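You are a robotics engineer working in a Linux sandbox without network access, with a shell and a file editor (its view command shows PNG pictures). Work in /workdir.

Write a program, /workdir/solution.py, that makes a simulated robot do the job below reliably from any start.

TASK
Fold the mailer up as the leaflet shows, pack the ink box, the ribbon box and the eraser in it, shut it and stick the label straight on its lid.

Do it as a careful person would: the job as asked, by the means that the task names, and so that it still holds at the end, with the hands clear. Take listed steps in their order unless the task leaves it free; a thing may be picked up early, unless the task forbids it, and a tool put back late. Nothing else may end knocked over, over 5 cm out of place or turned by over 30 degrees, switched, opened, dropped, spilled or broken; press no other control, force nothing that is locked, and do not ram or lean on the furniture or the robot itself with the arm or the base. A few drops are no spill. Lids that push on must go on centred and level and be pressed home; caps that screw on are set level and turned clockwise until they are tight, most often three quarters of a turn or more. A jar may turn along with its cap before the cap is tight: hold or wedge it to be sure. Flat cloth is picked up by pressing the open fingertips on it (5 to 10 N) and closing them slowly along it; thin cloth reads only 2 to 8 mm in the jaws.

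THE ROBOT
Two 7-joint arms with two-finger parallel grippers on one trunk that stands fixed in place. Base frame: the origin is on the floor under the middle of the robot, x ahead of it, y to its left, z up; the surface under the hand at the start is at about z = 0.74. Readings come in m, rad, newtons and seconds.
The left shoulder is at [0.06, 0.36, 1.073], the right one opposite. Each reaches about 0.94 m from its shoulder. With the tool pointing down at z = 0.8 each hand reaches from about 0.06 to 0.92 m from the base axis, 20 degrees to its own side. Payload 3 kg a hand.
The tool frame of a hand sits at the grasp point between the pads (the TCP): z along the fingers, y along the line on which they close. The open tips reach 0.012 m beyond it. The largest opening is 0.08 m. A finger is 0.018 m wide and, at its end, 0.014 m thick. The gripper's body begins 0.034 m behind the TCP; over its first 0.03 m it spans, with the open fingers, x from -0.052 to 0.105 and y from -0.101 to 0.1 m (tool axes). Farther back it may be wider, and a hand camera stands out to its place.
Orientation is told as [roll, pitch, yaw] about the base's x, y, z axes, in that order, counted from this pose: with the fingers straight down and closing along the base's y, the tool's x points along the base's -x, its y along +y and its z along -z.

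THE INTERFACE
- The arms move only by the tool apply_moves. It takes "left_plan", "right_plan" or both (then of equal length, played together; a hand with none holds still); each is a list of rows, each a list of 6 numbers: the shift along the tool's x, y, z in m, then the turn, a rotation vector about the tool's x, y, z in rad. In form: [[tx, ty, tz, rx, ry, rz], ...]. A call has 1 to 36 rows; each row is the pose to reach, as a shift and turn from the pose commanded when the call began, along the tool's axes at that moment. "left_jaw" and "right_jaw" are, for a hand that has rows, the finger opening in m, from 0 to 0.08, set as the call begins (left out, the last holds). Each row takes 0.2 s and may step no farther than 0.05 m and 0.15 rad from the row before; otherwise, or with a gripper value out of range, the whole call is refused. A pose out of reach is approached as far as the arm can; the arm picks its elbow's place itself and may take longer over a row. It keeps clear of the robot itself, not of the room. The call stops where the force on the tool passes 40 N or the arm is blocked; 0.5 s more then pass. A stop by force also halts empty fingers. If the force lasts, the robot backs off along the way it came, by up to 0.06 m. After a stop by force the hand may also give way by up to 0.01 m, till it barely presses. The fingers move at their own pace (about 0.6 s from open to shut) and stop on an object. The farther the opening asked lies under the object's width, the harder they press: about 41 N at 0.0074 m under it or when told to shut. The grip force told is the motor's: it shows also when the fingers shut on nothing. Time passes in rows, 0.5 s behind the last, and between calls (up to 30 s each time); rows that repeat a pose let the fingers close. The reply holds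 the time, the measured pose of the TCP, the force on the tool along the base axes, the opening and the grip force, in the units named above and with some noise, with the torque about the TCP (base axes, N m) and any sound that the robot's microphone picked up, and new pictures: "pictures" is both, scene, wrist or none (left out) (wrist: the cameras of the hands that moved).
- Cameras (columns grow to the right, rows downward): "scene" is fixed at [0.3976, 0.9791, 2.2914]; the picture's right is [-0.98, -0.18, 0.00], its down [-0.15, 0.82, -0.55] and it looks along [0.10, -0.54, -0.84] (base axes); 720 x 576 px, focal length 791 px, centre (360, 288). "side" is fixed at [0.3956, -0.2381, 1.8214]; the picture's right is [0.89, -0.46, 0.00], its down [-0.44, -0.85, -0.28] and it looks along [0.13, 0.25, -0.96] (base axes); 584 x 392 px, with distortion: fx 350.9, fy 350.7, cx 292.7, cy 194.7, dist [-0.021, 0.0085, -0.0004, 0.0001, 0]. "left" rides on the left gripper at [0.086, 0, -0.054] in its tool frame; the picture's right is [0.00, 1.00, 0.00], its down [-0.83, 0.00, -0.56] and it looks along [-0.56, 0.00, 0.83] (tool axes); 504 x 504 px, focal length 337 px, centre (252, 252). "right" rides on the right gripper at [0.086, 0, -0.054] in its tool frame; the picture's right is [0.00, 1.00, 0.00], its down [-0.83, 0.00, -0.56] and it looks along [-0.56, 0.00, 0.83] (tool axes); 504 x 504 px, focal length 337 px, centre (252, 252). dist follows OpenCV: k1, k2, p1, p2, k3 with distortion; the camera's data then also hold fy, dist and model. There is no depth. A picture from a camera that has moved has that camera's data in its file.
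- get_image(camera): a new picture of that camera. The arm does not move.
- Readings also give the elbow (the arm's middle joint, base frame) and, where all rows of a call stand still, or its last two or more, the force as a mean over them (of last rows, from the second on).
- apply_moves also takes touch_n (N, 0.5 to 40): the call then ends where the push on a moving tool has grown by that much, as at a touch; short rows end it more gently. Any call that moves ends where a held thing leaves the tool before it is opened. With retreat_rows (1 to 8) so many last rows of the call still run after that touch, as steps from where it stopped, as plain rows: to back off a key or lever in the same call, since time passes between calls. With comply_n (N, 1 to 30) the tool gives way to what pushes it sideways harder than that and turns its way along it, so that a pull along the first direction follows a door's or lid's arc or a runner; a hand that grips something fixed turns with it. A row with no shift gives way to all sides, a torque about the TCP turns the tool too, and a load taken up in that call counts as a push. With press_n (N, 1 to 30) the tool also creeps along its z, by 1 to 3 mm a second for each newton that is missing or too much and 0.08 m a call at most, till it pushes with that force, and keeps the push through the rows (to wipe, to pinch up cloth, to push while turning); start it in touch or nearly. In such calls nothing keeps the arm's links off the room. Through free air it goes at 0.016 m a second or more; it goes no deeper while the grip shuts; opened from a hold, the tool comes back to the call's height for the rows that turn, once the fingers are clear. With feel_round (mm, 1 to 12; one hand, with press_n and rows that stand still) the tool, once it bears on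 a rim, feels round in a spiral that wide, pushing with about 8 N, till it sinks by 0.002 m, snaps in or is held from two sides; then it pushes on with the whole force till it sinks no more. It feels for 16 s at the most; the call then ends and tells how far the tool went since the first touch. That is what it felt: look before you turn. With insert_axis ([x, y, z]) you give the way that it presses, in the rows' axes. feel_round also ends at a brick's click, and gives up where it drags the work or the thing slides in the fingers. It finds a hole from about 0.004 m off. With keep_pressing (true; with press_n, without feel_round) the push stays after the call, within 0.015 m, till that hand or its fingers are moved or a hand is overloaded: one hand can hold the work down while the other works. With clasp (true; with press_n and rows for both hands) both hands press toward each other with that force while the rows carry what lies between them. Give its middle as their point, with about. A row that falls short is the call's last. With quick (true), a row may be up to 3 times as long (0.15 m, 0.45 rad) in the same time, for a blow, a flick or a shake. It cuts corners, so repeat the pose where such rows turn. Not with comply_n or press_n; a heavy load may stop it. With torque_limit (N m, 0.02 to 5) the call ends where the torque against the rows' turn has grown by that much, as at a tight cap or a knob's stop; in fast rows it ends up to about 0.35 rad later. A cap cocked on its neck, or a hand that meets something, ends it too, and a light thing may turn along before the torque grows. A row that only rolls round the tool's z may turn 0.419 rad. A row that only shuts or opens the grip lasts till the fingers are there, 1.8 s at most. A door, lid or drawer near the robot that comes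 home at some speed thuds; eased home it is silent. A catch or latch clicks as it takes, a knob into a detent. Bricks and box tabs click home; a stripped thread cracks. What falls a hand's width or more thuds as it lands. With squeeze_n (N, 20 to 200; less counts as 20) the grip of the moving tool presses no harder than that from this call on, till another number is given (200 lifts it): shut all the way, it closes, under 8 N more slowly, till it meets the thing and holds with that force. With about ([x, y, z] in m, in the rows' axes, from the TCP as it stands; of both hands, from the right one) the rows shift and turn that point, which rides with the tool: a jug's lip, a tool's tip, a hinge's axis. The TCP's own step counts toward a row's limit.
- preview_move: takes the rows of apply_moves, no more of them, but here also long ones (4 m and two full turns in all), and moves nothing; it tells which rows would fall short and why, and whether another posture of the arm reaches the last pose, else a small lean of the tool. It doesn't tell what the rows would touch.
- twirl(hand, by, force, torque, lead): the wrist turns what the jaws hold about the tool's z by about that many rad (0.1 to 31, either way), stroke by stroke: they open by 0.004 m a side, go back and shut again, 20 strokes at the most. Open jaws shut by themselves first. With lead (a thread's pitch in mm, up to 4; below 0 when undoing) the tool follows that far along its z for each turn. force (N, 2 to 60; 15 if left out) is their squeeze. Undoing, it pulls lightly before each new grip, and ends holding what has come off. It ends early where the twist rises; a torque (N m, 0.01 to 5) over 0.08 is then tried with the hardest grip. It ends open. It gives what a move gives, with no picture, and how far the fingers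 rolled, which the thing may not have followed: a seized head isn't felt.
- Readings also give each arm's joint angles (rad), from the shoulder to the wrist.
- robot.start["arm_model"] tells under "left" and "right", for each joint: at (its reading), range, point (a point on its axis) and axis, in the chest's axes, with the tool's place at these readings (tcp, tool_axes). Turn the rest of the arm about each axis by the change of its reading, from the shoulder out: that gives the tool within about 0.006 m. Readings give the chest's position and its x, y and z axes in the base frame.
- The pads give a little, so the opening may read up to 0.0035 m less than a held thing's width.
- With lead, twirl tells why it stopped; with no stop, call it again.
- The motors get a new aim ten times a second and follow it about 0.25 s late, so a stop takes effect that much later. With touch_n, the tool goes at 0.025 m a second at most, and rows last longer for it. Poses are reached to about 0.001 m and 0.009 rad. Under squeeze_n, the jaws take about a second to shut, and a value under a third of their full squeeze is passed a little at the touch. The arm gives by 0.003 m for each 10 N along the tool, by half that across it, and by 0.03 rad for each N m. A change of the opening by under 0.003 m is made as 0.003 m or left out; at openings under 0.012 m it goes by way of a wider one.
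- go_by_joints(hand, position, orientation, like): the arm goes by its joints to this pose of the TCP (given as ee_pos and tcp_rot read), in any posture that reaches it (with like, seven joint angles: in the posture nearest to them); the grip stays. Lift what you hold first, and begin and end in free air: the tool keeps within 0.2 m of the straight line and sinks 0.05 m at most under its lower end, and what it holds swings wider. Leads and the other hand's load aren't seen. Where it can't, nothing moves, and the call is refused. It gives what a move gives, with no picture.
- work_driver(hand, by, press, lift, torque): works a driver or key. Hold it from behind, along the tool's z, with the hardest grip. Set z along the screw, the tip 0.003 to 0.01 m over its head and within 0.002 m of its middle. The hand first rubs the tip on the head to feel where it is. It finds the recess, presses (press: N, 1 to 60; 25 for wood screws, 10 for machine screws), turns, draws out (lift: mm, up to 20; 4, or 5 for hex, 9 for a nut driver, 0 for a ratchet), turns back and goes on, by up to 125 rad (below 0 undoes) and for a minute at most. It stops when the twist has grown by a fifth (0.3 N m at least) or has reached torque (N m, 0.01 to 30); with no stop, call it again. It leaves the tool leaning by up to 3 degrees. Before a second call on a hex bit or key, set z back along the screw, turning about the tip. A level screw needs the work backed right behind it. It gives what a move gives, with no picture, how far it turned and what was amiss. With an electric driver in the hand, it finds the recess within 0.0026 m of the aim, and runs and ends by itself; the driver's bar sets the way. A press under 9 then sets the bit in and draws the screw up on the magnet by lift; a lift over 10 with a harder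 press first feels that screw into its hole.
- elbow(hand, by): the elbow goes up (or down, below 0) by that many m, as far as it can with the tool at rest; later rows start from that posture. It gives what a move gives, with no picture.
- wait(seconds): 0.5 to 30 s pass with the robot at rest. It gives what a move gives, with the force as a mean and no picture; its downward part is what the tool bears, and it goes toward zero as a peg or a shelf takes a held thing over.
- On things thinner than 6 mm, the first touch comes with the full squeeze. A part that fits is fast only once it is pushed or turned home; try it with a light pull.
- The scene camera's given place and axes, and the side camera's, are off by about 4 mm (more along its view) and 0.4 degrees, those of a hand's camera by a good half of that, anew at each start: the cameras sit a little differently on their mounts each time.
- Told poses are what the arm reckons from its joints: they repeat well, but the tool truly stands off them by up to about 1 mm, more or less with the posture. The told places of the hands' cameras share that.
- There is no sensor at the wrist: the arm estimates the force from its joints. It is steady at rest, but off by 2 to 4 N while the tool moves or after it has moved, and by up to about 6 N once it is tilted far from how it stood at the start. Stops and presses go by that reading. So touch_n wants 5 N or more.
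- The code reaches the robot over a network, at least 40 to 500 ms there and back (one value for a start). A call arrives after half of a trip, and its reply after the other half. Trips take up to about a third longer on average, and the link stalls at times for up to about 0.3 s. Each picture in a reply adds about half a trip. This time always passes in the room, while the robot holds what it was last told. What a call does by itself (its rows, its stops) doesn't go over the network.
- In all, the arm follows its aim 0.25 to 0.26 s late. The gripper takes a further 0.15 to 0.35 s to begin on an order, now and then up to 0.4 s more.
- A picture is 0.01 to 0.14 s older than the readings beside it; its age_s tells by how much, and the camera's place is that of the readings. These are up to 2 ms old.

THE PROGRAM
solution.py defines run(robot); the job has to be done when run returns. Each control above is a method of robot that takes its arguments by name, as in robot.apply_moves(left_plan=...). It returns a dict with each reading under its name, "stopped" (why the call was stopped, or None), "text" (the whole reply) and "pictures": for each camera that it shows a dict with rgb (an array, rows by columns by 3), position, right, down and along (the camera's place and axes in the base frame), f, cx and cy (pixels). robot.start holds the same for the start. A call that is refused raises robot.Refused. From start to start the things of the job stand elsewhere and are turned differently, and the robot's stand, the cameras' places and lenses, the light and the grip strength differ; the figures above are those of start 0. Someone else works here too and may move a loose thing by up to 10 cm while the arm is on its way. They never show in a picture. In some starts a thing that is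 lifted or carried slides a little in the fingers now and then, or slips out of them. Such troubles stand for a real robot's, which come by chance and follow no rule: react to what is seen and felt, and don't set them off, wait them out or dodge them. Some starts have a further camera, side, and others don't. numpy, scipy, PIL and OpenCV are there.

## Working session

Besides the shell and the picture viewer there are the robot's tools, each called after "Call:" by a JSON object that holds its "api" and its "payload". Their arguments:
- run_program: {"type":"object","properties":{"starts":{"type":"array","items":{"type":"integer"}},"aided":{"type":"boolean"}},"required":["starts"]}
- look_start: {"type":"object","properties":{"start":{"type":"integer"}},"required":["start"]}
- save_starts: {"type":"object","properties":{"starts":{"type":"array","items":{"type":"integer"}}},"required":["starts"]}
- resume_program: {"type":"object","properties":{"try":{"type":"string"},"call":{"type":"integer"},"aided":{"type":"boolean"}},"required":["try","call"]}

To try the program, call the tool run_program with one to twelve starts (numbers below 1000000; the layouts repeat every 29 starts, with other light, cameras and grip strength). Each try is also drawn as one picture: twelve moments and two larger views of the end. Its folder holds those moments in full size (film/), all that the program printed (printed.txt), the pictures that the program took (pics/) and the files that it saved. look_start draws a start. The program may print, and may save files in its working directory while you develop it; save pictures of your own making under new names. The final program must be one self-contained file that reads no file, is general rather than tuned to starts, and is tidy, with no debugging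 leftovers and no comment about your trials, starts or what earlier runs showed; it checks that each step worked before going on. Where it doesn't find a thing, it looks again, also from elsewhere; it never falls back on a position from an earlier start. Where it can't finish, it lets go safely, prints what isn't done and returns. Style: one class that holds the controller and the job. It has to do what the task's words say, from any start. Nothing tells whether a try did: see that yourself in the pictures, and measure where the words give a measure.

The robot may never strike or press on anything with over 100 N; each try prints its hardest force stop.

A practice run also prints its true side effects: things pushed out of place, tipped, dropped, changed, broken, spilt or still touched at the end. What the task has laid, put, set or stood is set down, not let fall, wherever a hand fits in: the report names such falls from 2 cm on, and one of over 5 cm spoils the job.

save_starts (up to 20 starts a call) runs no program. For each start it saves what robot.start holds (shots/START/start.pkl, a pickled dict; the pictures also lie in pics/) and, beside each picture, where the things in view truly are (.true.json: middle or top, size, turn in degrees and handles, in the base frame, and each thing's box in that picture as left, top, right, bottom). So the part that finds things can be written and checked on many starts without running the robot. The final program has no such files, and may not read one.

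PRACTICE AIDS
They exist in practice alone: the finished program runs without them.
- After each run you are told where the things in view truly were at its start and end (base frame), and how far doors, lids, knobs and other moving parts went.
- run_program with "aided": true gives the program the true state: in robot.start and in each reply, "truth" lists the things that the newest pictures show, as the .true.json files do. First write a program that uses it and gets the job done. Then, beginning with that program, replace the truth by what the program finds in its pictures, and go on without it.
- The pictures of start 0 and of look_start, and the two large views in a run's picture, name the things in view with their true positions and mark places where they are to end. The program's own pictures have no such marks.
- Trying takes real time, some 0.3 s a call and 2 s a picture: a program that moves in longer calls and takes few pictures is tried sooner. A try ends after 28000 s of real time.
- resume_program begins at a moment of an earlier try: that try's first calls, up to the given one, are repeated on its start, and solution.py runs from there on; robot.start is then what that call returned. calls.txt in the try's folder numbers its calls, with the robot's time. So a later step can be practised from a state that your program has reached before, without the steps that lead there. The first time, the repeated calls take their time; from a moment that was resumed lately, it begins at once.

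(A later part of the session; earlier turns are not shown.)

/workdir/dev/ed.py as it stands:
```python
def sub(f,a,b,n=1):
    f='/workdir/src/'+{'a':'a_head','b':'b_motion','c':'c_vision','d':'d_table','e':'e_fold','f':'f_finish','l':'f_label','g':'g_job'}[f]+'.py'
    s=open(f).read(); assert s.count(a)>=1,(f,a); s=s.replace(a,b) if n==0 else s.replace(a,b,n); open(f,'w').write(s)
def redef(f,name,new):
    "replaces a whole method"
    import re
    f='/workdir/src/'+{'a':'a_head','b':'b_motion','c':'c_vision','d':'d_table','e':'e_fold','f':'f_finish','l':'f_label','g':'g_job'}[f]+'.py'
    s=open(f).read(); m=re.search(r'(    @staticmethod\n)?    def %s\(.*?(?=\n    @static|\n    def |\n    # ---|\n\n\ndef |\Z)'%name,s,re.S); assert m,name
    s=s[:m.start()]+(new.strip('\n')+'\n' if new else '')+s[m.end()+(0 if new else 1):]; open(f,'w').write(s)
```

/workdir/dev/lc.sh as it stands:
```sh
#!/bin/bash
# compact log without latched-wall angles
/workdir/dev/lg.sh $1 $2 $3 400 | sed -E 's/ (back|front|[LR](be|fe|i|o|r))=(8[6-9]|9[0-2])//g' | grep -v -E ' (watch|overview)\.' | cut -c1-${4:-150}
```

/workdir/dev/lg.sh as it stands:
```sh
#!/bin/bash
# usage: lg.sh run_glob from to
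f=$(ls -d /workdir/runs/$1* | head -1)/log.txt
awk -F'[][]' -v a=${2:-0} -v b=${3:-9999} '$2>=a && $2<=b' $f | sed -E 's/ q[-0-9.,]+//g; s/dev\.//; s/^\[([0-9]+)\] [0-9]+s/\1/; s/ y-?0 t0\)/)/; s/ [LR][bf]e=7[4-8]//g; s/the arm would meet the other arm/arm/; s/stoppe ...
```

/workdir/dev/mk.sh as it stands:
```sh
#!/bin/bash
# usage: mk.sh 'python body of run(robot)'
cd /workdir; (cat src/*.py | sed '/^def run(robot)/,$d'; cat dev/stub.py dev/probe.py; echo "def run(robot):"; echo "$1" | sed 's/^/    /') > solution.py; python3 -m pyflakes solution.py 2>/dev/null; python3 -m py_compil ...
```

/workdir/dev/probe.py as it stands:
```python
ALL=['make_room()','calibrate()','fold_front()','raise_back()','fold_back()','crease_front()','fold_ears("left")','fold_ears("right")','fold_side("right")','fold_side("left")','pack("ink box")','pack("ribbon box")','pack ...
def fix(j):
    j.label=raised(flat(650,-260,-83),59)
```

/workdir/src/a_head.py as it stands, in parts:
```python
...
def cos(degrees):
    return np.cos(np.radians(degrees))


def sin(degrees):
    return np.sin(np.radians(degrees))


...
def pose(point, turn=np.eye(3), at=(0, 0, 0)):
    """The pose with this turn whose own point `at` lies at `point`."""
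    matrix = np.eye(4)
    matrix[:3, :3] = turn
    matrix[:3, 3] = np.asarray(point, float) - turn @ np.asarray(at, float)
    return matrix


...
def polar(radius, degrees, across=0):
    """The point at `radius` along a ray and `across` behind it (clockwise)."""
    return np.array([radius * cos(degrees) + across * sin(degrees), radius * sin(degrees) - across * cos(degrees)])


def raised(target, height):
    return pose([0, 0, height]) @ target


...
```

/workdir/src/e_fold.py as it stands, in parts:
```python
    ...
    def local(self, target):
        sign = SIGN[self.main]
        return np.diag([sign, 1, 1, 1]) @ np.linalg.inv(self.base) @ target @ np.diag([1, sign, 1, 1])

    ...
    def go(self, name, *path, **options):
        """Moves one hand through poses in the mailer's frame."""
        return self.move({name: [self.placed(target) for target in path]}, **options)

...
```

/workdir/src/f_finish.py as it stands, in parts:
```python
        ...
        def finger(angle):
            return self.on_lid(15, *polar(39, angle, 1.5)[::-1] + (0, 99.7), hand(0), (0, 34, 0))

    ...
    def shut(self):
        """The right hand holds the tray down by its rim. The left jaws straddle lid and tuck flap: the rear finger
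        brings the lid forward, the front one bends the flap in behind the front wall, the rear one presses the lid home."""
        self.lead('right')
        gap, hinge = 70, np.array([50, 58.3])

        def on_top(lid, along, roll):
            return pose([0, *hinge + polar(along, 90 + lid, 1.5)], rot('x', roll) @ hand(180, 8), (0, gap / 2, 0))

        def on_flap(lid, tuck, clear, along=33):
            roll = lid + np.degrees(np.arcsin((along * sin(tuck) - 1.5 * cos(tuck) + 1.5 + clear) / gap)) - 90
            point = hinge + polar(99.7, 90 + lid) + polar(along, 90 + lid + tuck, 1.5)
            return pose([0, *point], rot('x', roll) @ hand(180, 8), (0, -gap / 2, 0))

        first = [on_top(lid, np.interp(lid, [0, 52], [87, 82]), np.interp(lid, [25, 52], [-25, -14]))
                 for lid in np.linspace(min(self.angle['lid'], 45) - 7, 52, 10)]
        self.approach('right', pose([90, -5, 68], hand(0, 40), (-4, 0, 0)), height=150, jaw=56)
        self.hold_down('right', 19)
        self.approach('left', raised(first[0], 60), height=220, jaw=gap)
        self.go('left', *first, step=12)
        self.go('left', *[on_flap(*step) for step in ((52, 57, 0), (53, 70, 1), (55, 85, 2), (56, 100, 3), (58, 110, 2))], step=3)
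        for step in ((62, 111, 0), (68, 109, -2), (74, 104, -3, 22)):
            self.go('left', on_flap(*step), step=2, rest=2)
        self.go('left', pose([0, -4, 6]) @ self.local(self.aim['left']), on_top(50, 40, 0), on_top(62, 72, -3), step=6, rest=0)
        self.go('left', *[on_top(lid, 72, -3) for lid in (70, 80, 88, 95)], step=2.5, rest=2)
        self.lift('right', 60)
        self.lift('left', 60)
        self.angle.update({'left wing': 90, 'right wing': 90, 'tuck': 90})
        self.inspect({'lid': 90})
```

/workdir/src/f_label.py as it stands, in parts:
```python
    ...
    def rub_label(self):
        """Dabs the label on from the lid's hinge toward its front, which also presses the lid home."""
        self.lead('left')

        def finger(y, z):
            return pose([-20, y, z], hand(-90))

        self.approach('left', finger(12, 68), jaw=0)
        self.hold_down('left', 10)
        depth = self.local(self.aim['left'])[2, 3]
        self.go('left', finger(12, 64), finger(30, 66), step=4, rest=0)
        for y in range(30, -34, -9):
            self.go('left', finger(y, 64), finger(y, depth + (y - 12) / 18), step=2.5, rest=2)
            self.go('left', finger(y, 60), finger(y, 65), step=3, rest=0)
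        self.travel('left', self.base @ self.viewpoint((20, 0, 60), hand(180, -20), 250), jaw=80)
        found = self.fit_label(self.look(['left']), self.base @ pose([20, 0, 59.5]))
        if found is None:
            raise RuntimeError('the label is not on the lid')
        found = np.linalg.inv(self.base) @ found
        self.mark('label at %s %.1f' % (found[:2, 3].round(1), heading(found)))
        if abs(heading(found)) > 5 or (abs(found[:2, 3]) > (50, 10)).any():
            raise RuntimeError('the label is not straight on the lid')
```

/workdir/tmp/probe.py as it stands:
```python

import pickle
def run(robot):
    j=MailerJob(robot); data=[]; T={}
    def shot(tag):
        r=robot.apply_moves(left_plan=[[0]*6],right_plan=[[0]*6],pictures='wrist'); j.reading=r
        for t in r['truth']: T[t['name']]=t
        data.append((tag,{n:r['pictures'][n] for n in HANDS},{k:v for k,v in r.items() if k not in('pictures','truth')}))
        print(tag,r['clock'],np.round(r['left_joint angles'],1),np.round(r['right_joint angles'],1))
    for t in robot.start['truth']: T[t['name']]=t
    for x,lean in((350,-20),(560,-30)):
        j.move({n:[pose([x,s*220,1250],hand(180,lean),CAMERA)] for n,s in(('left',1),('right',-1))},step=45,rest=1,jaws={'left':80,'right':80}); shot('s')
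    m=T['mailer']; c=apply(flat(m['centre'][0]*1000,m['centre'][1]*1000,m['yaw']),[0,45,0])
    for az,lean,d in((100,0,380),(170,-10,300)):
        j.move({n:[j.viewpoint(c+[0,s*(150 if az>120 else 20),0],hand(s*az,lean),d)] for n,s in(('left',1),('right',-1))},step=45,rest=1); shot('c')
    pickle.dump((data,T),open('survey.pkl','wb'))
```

```bash
cd /workdir; dev/lc.sh 097 584 700 150 | grep -v -E 'travel|swing'; cat runs/097*/marks.txt | cut -c1-100
```

```text
584 shut L(-0.9,-47.6,119.1) F(0,1,1) o69.8 M(-1,-2,1) Lw=103 lid=50 Rw=91 tuck=55
585 shut L(-0.6,-8.7,78.6) F(1,-5,3) o70.6 M(-1,-2,1) Lw=103 lid=57 Rw=91 tuck=112
586 shut L(-0.7,-8.7,78.5) F(1,-5,3) o70.6 M(-1,-2,1) Lw=103 lid=57 Rw=91 tuck=112
587 shut L(-0.7,-8.9,73.7) F(1,-3,4) o70.6 M(-1,-2,1) Lw=103 lid=60 Rw=91 tuck=112
588 shut L(-0.7,-10.2,68.0) F(-1,-2,7) o71.0 M(-1,-2,1) lid=65 Rw=91 tuck=112
589 shut L(-0.5,-10.3,69.8) F(-0,-0,11) o71.4 M(-1,-2,1) Lw=103 lid=64 Rw=91 tuck=111
590 shut L(-0.9,-47.9,95.2) F(1,1,2) o70.2 M(-2,-5,1 y2 t0) Lw=103 lid=60 Rw=91 tuck=65
591 shut L(-0.7,-56.0,64.3) F(-4,-4,23) o69.0 M(-2,-5,1 y2 t0) Lw=103 lid=86 Rw=91 tuck=40
592 shut.lift R(93.9,-4.5,60.0) F(-0,3,-1) o56.2 M(-2,-5,1 y2 t0) Lw=103 lid=86 Rw=91 tuck=40
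593 lift.settle R(94.4,-4.5,117.6) F(2,1,-1) o56.2 M(-2,-5,1 y2 t0) Lw=103 lid=87 Rw=91 tuck=40
594 shut.lift L(-1.2,-55.8,66.8) F(1,-1,2) o69.4 M(-3,-5,1 y2 t0) Lw=103 lid=85 Rw=91 tuck=52
595 lift.settle L(-1.5,-56.2,123.9) F(-0,-1,1) o69.8 M(-2,-8,1 y2 t0) Lw=103 lid=52 Rw=91 tuck=52
607 find_label.look R(352.2,132.9,210.5) F(1,-0,-1) o80.0 M(-0,-1,1) LAB(2,2,0 y4 t0) Lw=103 Rw=91
610 peel_label.reach R(358.9,89.4,130.2) F(4,3,0) o20.3 M(-0,-1,1) LAB(-0,-1,0 y-0 t0) Lw=103 Rw=91
611 peel_label.settle R(359.6,85.2,79.8) F(3,1,2) o20.3 M(-0,-1,1) LAB(-0,-1,0 y-0 t0) Lw=103 Rw=91
612 peel_label R(356.6,113.3,68.2) F(2,3,-0) o20.3 M(-0,-1,1) LAB(-1,-0,5 y-0 t0) Lw=103 Rw=91
613 peel_label R(356.5,113.4,69.9) F(2,2,3) o0.4 M(-0,-1,1) LAB(-0,2,10 y-0 t0) Lw=103 Rw=91
614 peel_label R(358.7,87.1,159.9) F(1,4,0) o0.4 M(-0,-1,1) LAB(-0,-34,79 y-0 t49) Lw=103 Rw=91
615 lay_label.reach R(19.4,-19.9,164.1) F(3,3,0) o0.4 M(-0,-1,1) LAB(19,-1,142 y-0 t49) Lw=103 lid=52 Rw=91 tuck=52
616 lay_label.settle R(19.6,-9.5,129.1) F(3,2,-1) o0.4 M(-0,-1,1) LAB(20,9,107 y1 t50) Lw=103 lid=52 Rw=91 tuck=52
620 lay_label.look L(20.5,88.0,240.1) F(0,-0,-1) o80.0 M(-0,-1,1) LAB(20,9,107 y1 t49) Lw=103 lid=52 Rw=91 tuck=52
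621 lay_label L(19.1,75.7,129.9) F(2,-1,-2) o19.9 M(-0,-1,1) LAB(20,9,107 y-0 t49) Lw=103 lid=52 Rw=91 tuck=52
622 lay_label R(20.3,-24.6,74.7) F(4,4,10) o0.4 M(-0,-4,1) LAB(20,3,73 y-0 t1) Lw=103 lid=86 Rw=91 tuck=52
623 lay_label L(19.3,28.2,70.3) F(2,-1,-3) o19.9 M(-0,-4,1) LAB(20,3,71 y-0 t3) Lw=103 lid=86 Rw=91 tuck=52
624 feel.nudge L(19.6,28.1,66.0) F(-1,-4,8) o19.5 M(-0,-4,1) LAB(20,3,71 y-0 t3) Lw=103 lid=86 Rw=91 tuck=52
625 hold_down.nudge L(19.6,28.1,65.9) F(1,-2,8) o19.5 M(-0,-4,1) LAB(20,3,71 y-0 t3) Lw=103 lid=86 Rw=91 tuck=52
626 lay_label.nudge R(20.0,-23.2,76.0) F(2,9,6) o5.5 M(-0,-4,1) LAB(20,3,71 y-0 t3) Lw=103 lid=86 Rw=91 tuck=49
627 lay_label R(20.0,-73.3,104.3) F(3,4,1) o6.6 M(-0,-4,1) LAB(20,-0,63 y-0 t4) Lw=103 lid=85 Rw=91 tuck=52
628 lay_label.lift L(19.3,30.2,70.0) F(2,-1,1) o19.9 M(-0,-4,1) LAB(20,5,80 y-0 t26) Lw=103 lid=63 Rw=91 tuck=52
629 lift.settle L(18.8,28.9,125.3) F(2,-1,-3) o19.9 M(-0,-5,1) LAB(20,7,84 y-0 t31) Lw=103 lid=58 Rw=91 tuck=56
630 lay_label.reach R(229.6,-50.5,189.9) F(0,1,-1) o6.6 M(-0,-4,1) LAB(20,10,87 y-0 t36) Lw=103 lid=52 Rw=91 tuck=56
635 feel.nudge L(20.2,12.2,63.8) F(0,-3,7) o0.0 M(-0,-3,1) LAB(20,2,63 y1 t4) Lw=103 lid=85 Rw=91 tuck=56
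636 feel.nudge L(20.2,12.2,63.3) F(-2,-4,14) o0.0 M(-0,-3,1) LAB(20,2,63 y1 t3) Lw=103 lid=86 Rw=91 tuck=51
637 hold_down.nudge L(20.3,12.1,63.3) F(0,-3,14) o0.0 M(-0,-3,1) LAB(20,2,63 y1 t3) Lw=103 lid=86 Rw=91 tuck=51
638 rub_label L(19.3,30.5,65.7) F(0,-2,2) o0.0 M(0,12,1 y5 t0) LAB(20,18,65 y5 t6) Lw=103 lid=83 Rw=91 tuck=52
639 rub_label L(19.2,30.2,63.2) F(-2,-5,12) o0.0 M(0,12,1 y5 t0) LAB(20,18,63 y5 t3) Lw=103 lid=86 Rw=91 tuck=52
640 rub_label L(19.2,30.4,65.0) F(2,-2,3) o0.0 M(0,12,1 y5 t0) LAB(20,18,65 y5 t6) Lw=103 lid=83 Rw=91 tuck=52
641 rub_label L(19.6,21.5,62.9) F(-3,-2,13) o0.0 M(2,5,1 y4 t0) LAB(22,10,63 y4 t3) Lw=103 lid=86 Rw=91 tuck=52
642 rub_label L(19.8,21.6,64.6) F(-2,1,2) o0.0 M(2,5,1 y4 t0) LAB(22,11,64 y4 t5) Lw=103 lid=84 Rw=91 tuck=52
643 rub_label L(19.7,13.0,62.9) F(-3,-1,14) o0.0 M(3,-2,1 y3 t0) LAB(22,3,63 y3 t3) Lw=103 lid=86 Rw=91 tuck=52
644 rub_label L(19.6,12.7,64.0) F(0,2,2) o0.0 M(3,-2,1 y3 t0) LAB(22,3,64 y3 t4) Lw=103 lid=85 Rw=91 tuck=52
645 rub_label L(19.3,3.9,62.9) F(-2,-3,14) o0.0 M(3,-9,1 y2 t0) LAB(23,-4,62 y2 t3) Lw=103 lid=86 Rw=91 tuck=51
646 rub_label L(19.4,3.9,64.6) F(2,0,2) o0.0 M(3,-9,1 y2 t0) LAB(23,-4,64 y2 t5) Lw=103 lid=84 Rw=91 tuck=52
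647 rub_label L(19.4,-5.3,63.0) F(-3,-3,18) o0.0 M(3,-17,1) LAB(24,-12,62 y1 t3) Lw=103 lid=86 Rw=91 tuck=50
648 rub_label L(19.8,-5.2,63.9) F(1,-0,3) o0.0 M(3,-17,1) LAB(24,-12,63 y1 t4) Lw=103 lid=85 Rw=91 tuck=52
649 rub_label L(20.1,-14.1,63.0) F(-2,-3,18) o0.0 M(4,-24,1) LAB(24,-20,62 y-0 t3) Lw=103 lid=86 Rw=91 tuck=49
650 rub_label L(19.7,-14.5,64.1) F(1,1,2) o0.0 M(4,-24,1) LAB(24,-20,63 y-0 t4) Lw=103 lid=85 Rw=91 tuck=52
651 rub_label L(19.3,-22.9,62.9) F(-4,-3,19) o0.0 M(4,-31,1 y-1 t0) LAB(24,-27,62 y-0 t3) Lw=102 lid=86 Rw=91 tuck=48
652 rub_label L(19.3,-23.5,63.7) F(0,0,2) o0.0 M(4,-31,1 y-1 t0) LAB(25,-28,63 y-0 t3) Lw=102 lid=85 Rw=91 tuck=52
653 rub_label L(19.8,-32.3,62.7) F(-5,-3,22) o0.0 M(4,-39,1 y-2 t0) LAB(25,-35,62 y-1 t2) Lw=100 lid=86 Rw=91 tuck=46
654 rub_label L(19.7,-32.2,64.0) F(0,1,3) o0.0 M(4,-39,1 y-2 t0) LAB(25,-35,63 y-1 t3) Lw=100 lid=85 Rw=91 tuck=52
657 rub_label.look L(17.6,0.6,210.4) F(0,-1,-0) o80.0 M(4,-44,1 y-2 t0) LAB(25,-31,87 y-1 t36) Lw=100 lid=53 Rw=91 tuck=52
[575] 885s fix  M(0,-2,1 y-0 t0) Lbe=89 Lr=88 Lw=104 lid=-12 Rbe=89 Ri=92 Ro=90 Rr=88 Rw=91 tuck=56
[601] 938s inspect 0.70 lid=56 |  M(-0,-1,1 y-0 t0) Li=91 Lo=90 Lr=88 Lw=103 lid=52 Ri=92 Ro=90 Rr=8
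[601] 938s shut()  M(-0,-1,1 y-0 t0) Li=91 Lo=90 Lr=88 Lw=103 lid=52 Ri=92 Ro=90 Rr=87 Rw=91 tuck=52
[607] 948s label contrast 1.01  M(-0,-1,1 y-0 t0) LAB(2,2,0 y4 t0) Li=91 Lo=90 Lr=88 Lw=103 Ri=92 Ro
[613] 964s pinched  M(-0,-1,1 y-0 t0) LAB(-0,2,10 y-0 t0) Li=91 Lo=90 Lr=88 Lw=103 Ri=92 Ro=90 Rr=87
[614] 968s peeled  M(-0,-1,1 y-0 t0) LAB(-0,-34,79 y-0 t49) Li=91 Lo=90 Lr=88 Lw=103 Ri=92 Ro=90 Rr=
[614] 968s peel_label()  M(-0,-1,1 y-0 t0) LAB(-0,-34,79 y-0 t49) Li=91 Lo=90 Lr=88 Lw=103 Ri=92 Ro=
[620] 983s label contrast 0.74  M(-0,-1,1 y-0 t0) LAB(20,9,107 y1 t49) back=91 front=91 Lr=88 Lw=103
[620] 983s held [-0.3 -3. ] 0.4  M(-0,-1,1 y-0 t0) LAB(20,9,107 y1 t49) back=91 front=91 Lr=88 Lw=10
[622] 989s laid  M(-0,-4,1 y-0 t0) LAB(20,3,73 y-0 t1) back=91 front=91 Lr=88 Lw=103 lid=86 Ri=92 Ro
[627] 1000s released  M(-0,-4,1 y-0 t0) LAB(20,-0,63 y-0 t4) back=91 front=91 Lr=88 Lw=103 lid=85 Ri
[631] 1009s lay_label()  M(-0,-4,1 y-0 t0) LAB(20,10,87 y-0 t36) back=91 front=91 Lr=88 Lw=103 lid=5
[657] 1059s label contrast 0.23  M(4,-44,1 y-2 t0) LAB(25,-31,87 y-1 t36) back=91 front=91 Lr=88 Lw=
[657] 1059s fail  M(4,-44,1 y-2 t0) LAB(25,-31,87 y-1 t36) back=91 front=91 Lr=88 Lw=100 lid=53 Ri=9
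```

```bash
cd /workdir/dev; python3 - <<'E'
from ed import *
sub('f','''        def on_flap(lid, tuck, clear, along=33):
            roll = lid + np.degrees(np.arcsin((along * sin(tuck) - 1.5 * cos(tuck) + 1.5 + clear) / gap)) - 90
            point = hinge + polar(99.7, 90 + lid) + polar(along, 90 + lid + tuck, 1.5)
''','''        def on_flap(lid, tuck, clear):
            roll = lid + np.degrees(np.arcsin((29 * sin(tuck) - 1.5 * cos(tuck) + 1.5 + clear) / gap)) - 90
            point = hinge + polar(99.7, 90 + lid) + polar(29, 90 + lid + tuck, 1.5)
''')
sub('f','''        self.go('left', *[on_flap(*step) for step in ((52, 57, 0), (53, 70, 1), (55, 85, 2), (56, 100, 3), (58, 110, 2))], step=3)
        for step in ((62, 111, 0), (68, 109, -2), (74, 104, -3, 22)):
            self.go('left', on_flap(*step), step=2, rest=2)
        self.go('left', pose([0, -4, 6]) @ self.local(self.aim['left']), on_top(50, 40, 0), on_top(62, 72, -3), step=6, rest=0)
''','''        self.go('left', *[on_flap(*step) for step in ((52, 57, 0), (53, 70, 1), (55, 85, 1), (56, 100, 1), (58, 109, 0))], step=3)
        for step in ((62, 110, -1), (67, 108, -1), (72, 105, -1), (72, 88, 1)):
            self.go('left', on_flap(*step), step=2, rest=2)
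        self.go('left', on_top(50, 40, 0), on_top(62, 72, -3), step=6, rest=0)
''')
sub('f',"np.interp(lid, [25, 52], [-25, -14])","np.interp(lid, [25, 52], [-25, -17])")
sub('l','''        self.go('left', finger(12, 64), finger(30, 66), step=4, rest=0)
        for y in range(30, -34, -9):
            self.go('left', finger(y, 64), finger(y, depth + (y - 12) / 18), step=2.5, rest=2)
            self.go('left', finger(y, 60), finger(y, 65), step=3, rest=0)
''','''        self.go('left', finger(12, 70), step=4)
        for y in range(30, -34, -9):
            pressed = finger(y, depth + (y - 12) / 18)
            self.go('left', finger(y, 70), finger(y, 65), finger(y, 62), finger(y, 60), raised(pressed, 2), pressed, rest=2)
            self.go('left', finger(y, 60), finger(y, 64), finger(y, 70))
''')
E
cd ..; dev/mk.sh 'dev(robot,[fix]+ALL[-4:],resume=("096_start16",575))'
```

```text
(no output)
```

Call:
{"api": "resume_program", "payload": {"try": "096_start16", "call": 575, "aided": true}}

```text
start 16: the program ran to its end; ended at 1064 s after 86 calls; force stops 1, the hardest at 40 N; side effects: none; picture: runs/098_start16/film.png
truly, at the start (base frame, m): mailer middle [0.454, -0.014, 0.741], turned -85.0 degrees; ink box middle [0.584, 0.256, 0.749], turned -146.0 degrees; mailer inside top [0.458, -0.014, 0.743], turned -85.0 degrees; ribbon box middle [0.611, 0.391, 0.748], turned 67.0 degrees; eraser middle [0.57, -0.343, 0.748], turned -16.0 degrees; label middle [0.652, -0.262, 0.799], turned -79.0 degrees; label feeder middle [0.689, -0.254, 0.775], turned -79.0 degrees; mailer right lid wing middle [0.621, -0.103, 0.741], turned to 0.0 degrees (shut 90.0, open 0.0); mailer right back ear middle [0.542, -0.12, 0.741], turned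 to 0.0 degrees (shut 90.0, open 0.0); mailer right inner wall middle [0.469, -0.198, 0.741], turned to -0.0 degrees (shut 90.0, open 0.0); mailer left lid wing middle [0.604, 0.101, 0.741], turned to 0.0 degrees (shut 90.0, open 0.0); mailer right wall top middle [0.467, -0.168, 0.741], turned to -0.0 degrees (shut 90.0, open 0.0); leaflet middle [0.882, -0.057, 0.873], turned -95.0 degrees; mailer left back ear middle [0.523, 0.104, 0.741], turned to 0.0 degrees (shut 90.0, open 0.0); mailer right outer wall middle [0.464, -0.136, 0.741], turned to -0.0 degrees (shut 90.0, open 0.0); mailer left inner wall middle [0.439, 0.17, 0.741], turned to -0.0 degrees (shut 90.0, open 0.0)
truly, at the end (base frame, m): label middle [0.491, 0.056, 0.798], turned -87.0 degrees; mailer lid middle [0.489, 0.075, 0.796], turned to 91.5 degrees (shut 90.0, open 0.0); mailer right wall top middle [0.494, -0.015, 0.799], turned to 86.9 degrees (shut 90.0, open 0.0); mailer right lid wing middle [0.495, -0.007, 0.775], turned to 90.8 degrees (shut 90.0, open 0.0); mailer left wall top middle [0.483, 0.165, 0.799], turned to 87.9 degrees (shut 90.0, open 0.0); mailer back wall middle [0.539, 0.078, 0.77], turned to 91.2 degrees (shut 90.0, open 0.0); mailer front wall middle [0.437, 0.072, 0.77], turned to 89.3 degrees (shut 90.0, open 0.0); mailer tuck flap middle [0.44, 0.072, 0.769], turned to 88.0 degrees (shut 90.0, open 0.0); mailer right inner wall middle [0.494, -0.011, 0.771], turned to 92.3 degrees (shut 90.0, open 0.0); mailer right outer wall middle [0.494, -0.018, 0.77], turned to 89.5 degrees (shut 90.0, open 0.0); mailer left lid wing middle [0.485, 0.152, 0.776], turned to 103.3 degrees (shut 90.0, open 0.0); mailer left inner wall middle [0.483, 0.161, 0.771], turned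 to 91.4 degrees (shut 90.0, open 0.0); mailer left outer wall middle [0.483, 0.168, 0.77], turned to 89.5 degrees (shut 90.0, open 0.0); label feeder middle [0.689, -0.254, 0.775], turned -79.0 degrees; leaflet middle [0.882, -0.057, 0.873], turned -95.0 degrees
truly, parts that move: mailer right lid wing turns from 90 (shut) to 0 (open) degrees: 0 at the start, 0 to 90.8 on the way, 90.8 at the end; mailer right back ear turns from 90 (shut) to 0 (open) degrees: 0 at the start, 0 to 90 on the way, 89.4 at the end; mailer right inner wall turns from 90 (shut) to 0 (open) degrees: -0 at the start, -0 to 92.3 on the way, 92.3 at the end; mailer left lid wing turns from 90 (shut) to 0 (open) degrees: 0 at the start, 0 to 103.6 on the way, 103.3 at the end; mailer right wall top turns from 90 (shut) to 0 (open) degrees: -0 at the start, -0 to 87.5 on the way, 86.9 at the end; mailer left back ear turns from 90 (shut) to 0 (open) degrees: 0 at the start, 0 to 89.4 on the way, 89.4 at the end; mailer right outer wall turns from 90 (shut) to 0 (open) degrees: -0 at the start, -0 to 90.4 on the way, 89.5 at the end; mailer left inner wall turns from 90 (shut) to 0 (open) degrees: -0 at the start, -0 to 91.4 on the way, 91.4 at the end
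```

```bash
cd /workdir; dev/lc.sh 098 584 700 150 | grep -v -E 'travel|swing' | sed 's/ Lw=10.//; s/ Rw=91//'; tail -2 runs/098*/marks.txt | cut -c1-100
```

```text
584 shut L(-0.0,-47.0,121.1) F(1,1,1) o69.8 M(0,-2,1) lid=50 tuck=55
585 shut L(0.1,-8.9,79.7) F(-1,-7,5) o71.0 M(-1,-2,1) lid=58 tuck=109
586 shut L(-0.0,-9.6,76.2) F(-2,-5,6) o70.6 M(-1,-2,1) lid=61 tuck=110
587 shut L(0.1,-10.9,71.1) F(-2,-2,5) o71.0 M(-1,-2,1) lid=66 tuck=110
588 shut L(0.5,-13.3,65.7) F(0,-2,4) o71.0 M(-1,-2,1) lid=71 tuck=107
589 shut L(0.3,-21.5,67.9) F(-1,-1,2) o69.8 M(-1,-2,1) lid=71 tuck=103
590 shut L(0.2,-47.4,95.1) F(0,-2,1) o69.8 M(-1,-2,1) lid=71 tuck=103
591 shut L(0.2,-56.5,59.5) F(-3,-4,12) o69.0 M(-1,-2,1) lid=92 tuck=88
592 shut.lift R(94.8,-4.3,61.0) F(0,2,-2) o56.2 M(-1,-2,1) lid=92 tuck=88
593 lift.settle R(95.1,-4.3,117.8) F(1,0,-1) o56.2 M(-1,-2,1) lid=92 tuck=88
594 shut.lift L(0.4,-56.8,62.3) F(1,-1,-1) o69.8 M(-1,-2,1) lid=92 tuck=88
595 lift.settle L(0.7,-56.4,119.6) F(1,-1,1) o69.8 M(-1,-2,1) lid=92 tuck=88
607 find_label.look R(345.5,139.6,210.4) F(0,-1,0) o80.0 M(-0,-2,1) LAB(2,2,0 y4 t0) lid=92
610 peel_label.reach R(354.9,95.2,130.1) F(3,2,1) o20.3 M(-0,-2,1) LAB(0,-1,0 y-0 t0)
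611 peel_label.settle R(354.8,91.8,79.8) F(4,3,2) o20.3 M(-0,-2,1) LAB(0,-1,0 y-0 t0)
612 peel_label R(351.1,118.2,68.2) F(2,4,-0) o20.3 M(-0,-2,1) LAB(0,-1,4 y-0 t0)
613 peel_label R(350.7,119.4,69.8) F(1,7,3) o0.4 M(-0,-2,1) LAB(-0,2,10 y-0 t0)
614 peel_label R(354.6,92.1,159.9) F(0,3,0) o0.4 M(-0,-2,1) LAB(-0,-34,79 y-0 t48) lid=92
615 lay_label.reach R(21.0,-22.6,163.8) F(2,2,2) o0.4 M(-0,-2,1) LAB(21,-4,142 y-0 t49) lid=92 tuck=88
616 lay_label.settle R(20.2,-12.1,129.0) F(3,3,-1) o0.4 M(-0,-2,1) LAB(20,6,107 y-0 t49) lid=92 tuck=88
621 lay_label.look L(20.2,88.1,239.7) F(0,-1,-1) o80.0 M(-0,-2,1) LAB(20,6,107 y-0 t49) lid=92 tuck=88
622 lay_label L(19.0,74.5,129.5) F(2,-1,-3) o19.9 M(-0,-2,1) LAB(20,7,107 y-0 t49) lid=92 tuck=88
623 lay_label R(19.3,-24.5,72.2) F(4,4,1) o0.4 M(-0,-2,1) LAB(19,3,70 y-0 t2) lid=92 tuck=88
624 lay_label L(19.5,26.4,70.2) F(2,-1,-3) o19.9 M(-0,-2,1) LAB(19,3,70 y-0 t2) lid=92 tuck=88
625 feel.nudge L(20.1,27.3,65.2) F(-0,-3,7) o19.5 M(-0,-2,2) LAB(19,3,69 y-0 t4) lid=91 tuck=88
626 hold_down.nudge L(20.2,27.3,65.2) F(1,-2,9) o19.5 M(-0,-2,1) LAB(19,3,69 y-0 t4) lid=91 tuck=88
627 lay_label.nudge R(20.0,-25.0,74.8) F(3,4,-0) o6.6 M(-0,-2,1) LAB(19,3,68 y-0 t2) lid=92 tuck=88
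628 lay_label R(19.9,-72.5,104.2) F(2,4,2) o6.6 M(-0,-2,1) LAB(20,-1,59 y-0 t2) lid=92 tuck=88
629 lay_label.lift L(19.6,26.3,67.6) F(1,-0,-2) o19.9 M(-0,-2,1) LAB(20,-1,58 y-0 t3) lid=92 tuck=88
630 lift.settle L(20.2,26.9,125.0) F(2,-0,-3) o19.9 M(-0,-2,1) LAB(20,-1,58 y-0 t3) lid=92 tuck=88
631 lay_label.reach R(230.0,-50.4,190.9) F(1,0,-2) o6.6 M(-0,-2,1) LAB(20,-1,58 y-0 t3) lid=92 tuck=88
637 feel.nudge L(19.8,11.9,60.2) F(1,-2,0) o0.0 M(-0,-2,1) LAB(20,-1,58 y-0 t3) lid=92 tuck=88
638 feel.nudge L(19.8,12.0,59.6) F(-0,-4,7) o0.0 M(-0,-2,1) LAB(20,-1,58 y-0 t3) lid=92 tuck=88
639 feel.nudge L(20.0,12.2,59.6) F(-1,-5,12) o0.0 M(1,-2,1) LAB(20,0,58 y-0 t3) lid=92 tuck=88
640 hold_down.nudge L(20.0,12.2,59.6) F(-1,-2,11) o0.0 M(1,-2,1) LAB(20,0,58 y-0 t3) lid=92 tuck=88
641 rub_label L(19.9,11.3,70.1) F(1,-2,-1) o0.0 M(1,-2,1) LAB(20,-1,58 y-0 t3) lid=92 tuck=88
642 rub_label L(20.8,29.9,60.2) F(-0,-3,11) o0.0 M(1,-2,1) LAB(20,-1,58 y-0 t3) lid=92 tuck=88
643 rub_label L(20.5,30.2,69.9) F(1,0,0) o0.0 M(1,-2,1) LAB(20,-1,58 y-0 t3) lid=92 tuck=88
644 rub_label L(20.5,20.9,59.9) F(-4,-4,12) o0.0 M(1,-2,1) LAB(20,0,58 y-0 t3) lid=92 tuck=88
645 rub_label L(20.6,20.8,70.6) F(0,-1,-2) o0.0 M(1,-2,1) LAB(20,0,58 y-0 t3) lid=92 tuck=88
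646 rub_label L(20.6,12.1,59.4) F(-1,-3,12) o0.0 M(1,-2,1) LAB(20,0,58 y-0 t3) lid=92 tuck=88
647 rub_label L(20.1,11.6,70.3) F(2,-1,0) o0.0 M(1,-2,1) LAB(20,0,58 y-0 t3) lid=92 tuck=88
648 rub_label L(19.8,3.1,59.0) F(-2,-6,11) o0.0 M(1,-2,1) LAB(20,0,58 y-0 t3) lid=92 tuck=88
649 rub_label L(19.8,2.8,70.1) F(1,-1,-1) o0.0 M(1,-2,1) LAB(20,0,58 y-0 t3) lid=92 tuck=88
650 rub_label L(20.5,-5.9,58.7) F(-4,-4,12) o0.0 M(1,-1,1) LAB(21,0,58 y-0 t3) lid=92 tuck=88
651 rub_label L(20.3,-6.0,70.3) F(1,-1,-1) o0.0 M(1,-1,1) LAB(21,0,58 y-0 t3) lid=92 tuck=88
652 rub_label L(20.5,-15.3,58.4) F(1,-1,1) o9.7 M(2,-1,1) LAB(21,0,58 y-0 t3) lid=92 tuck=88 STOP row 6 (left hand):  at 40 N (the readin
653 rub_label L(21.0,-14.7,57.9) F(-0,-5,14) o0.0 M(2,-1,1) LAB(21,1,58 y-0 t3) lid=92 tuck=88
654 rub_label L(20.1,-15.3,69.9) F(0,-1,0) o0.0 M(2,-1,1) LAB(21,1,58 y-0 t3) lid=92 tuck=88
655 rub_label L(20.8,-23.8,57.8) F(-3,-6,15) o0.0 M(2,-1,1) LAB(21,1,58 y-0 t3) lid=92 tuck=88
656 rub_label L(20.3,-24.0,69.8) F(1,-2,1) o0.0 M(2,-1,1) LAB(21,1,58 y-0 t3) lid=92 tuck=88
657 rub_label L(20.3,-32.3,57.2) F(-3,-4,15) o0.0 M(2,0,1) LAB(21,1,58 y-0 t3) lid=92 tuck=88
658 rub_label L(19.7,-32.7,70.2) F(0,-1,1) o0.0 M(2,0,1) LAB(21,1,58 y-0 t3) lid=92 tuck=88
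661 rub_label.look L(17.5,0.4,211.5) F(1,-1,-0) o80.0 M(2,0,1) LAB(21,1,58 y-0 t3) lid=92 tuck=88
[661] 1064s label at [21.3  2.1] -0.5  M(2,0,1 y-0 t0) LAB(21,1,58 y-0 t3) back=91 front=89 Lr=88 Lw
[661] 1064s rub_label()  M(2,0,1 y-0 t0) LAB(21,1,58 y-0 t3) back=91 front=89 Lr=88 Lw=103 lid=92 Ri
```

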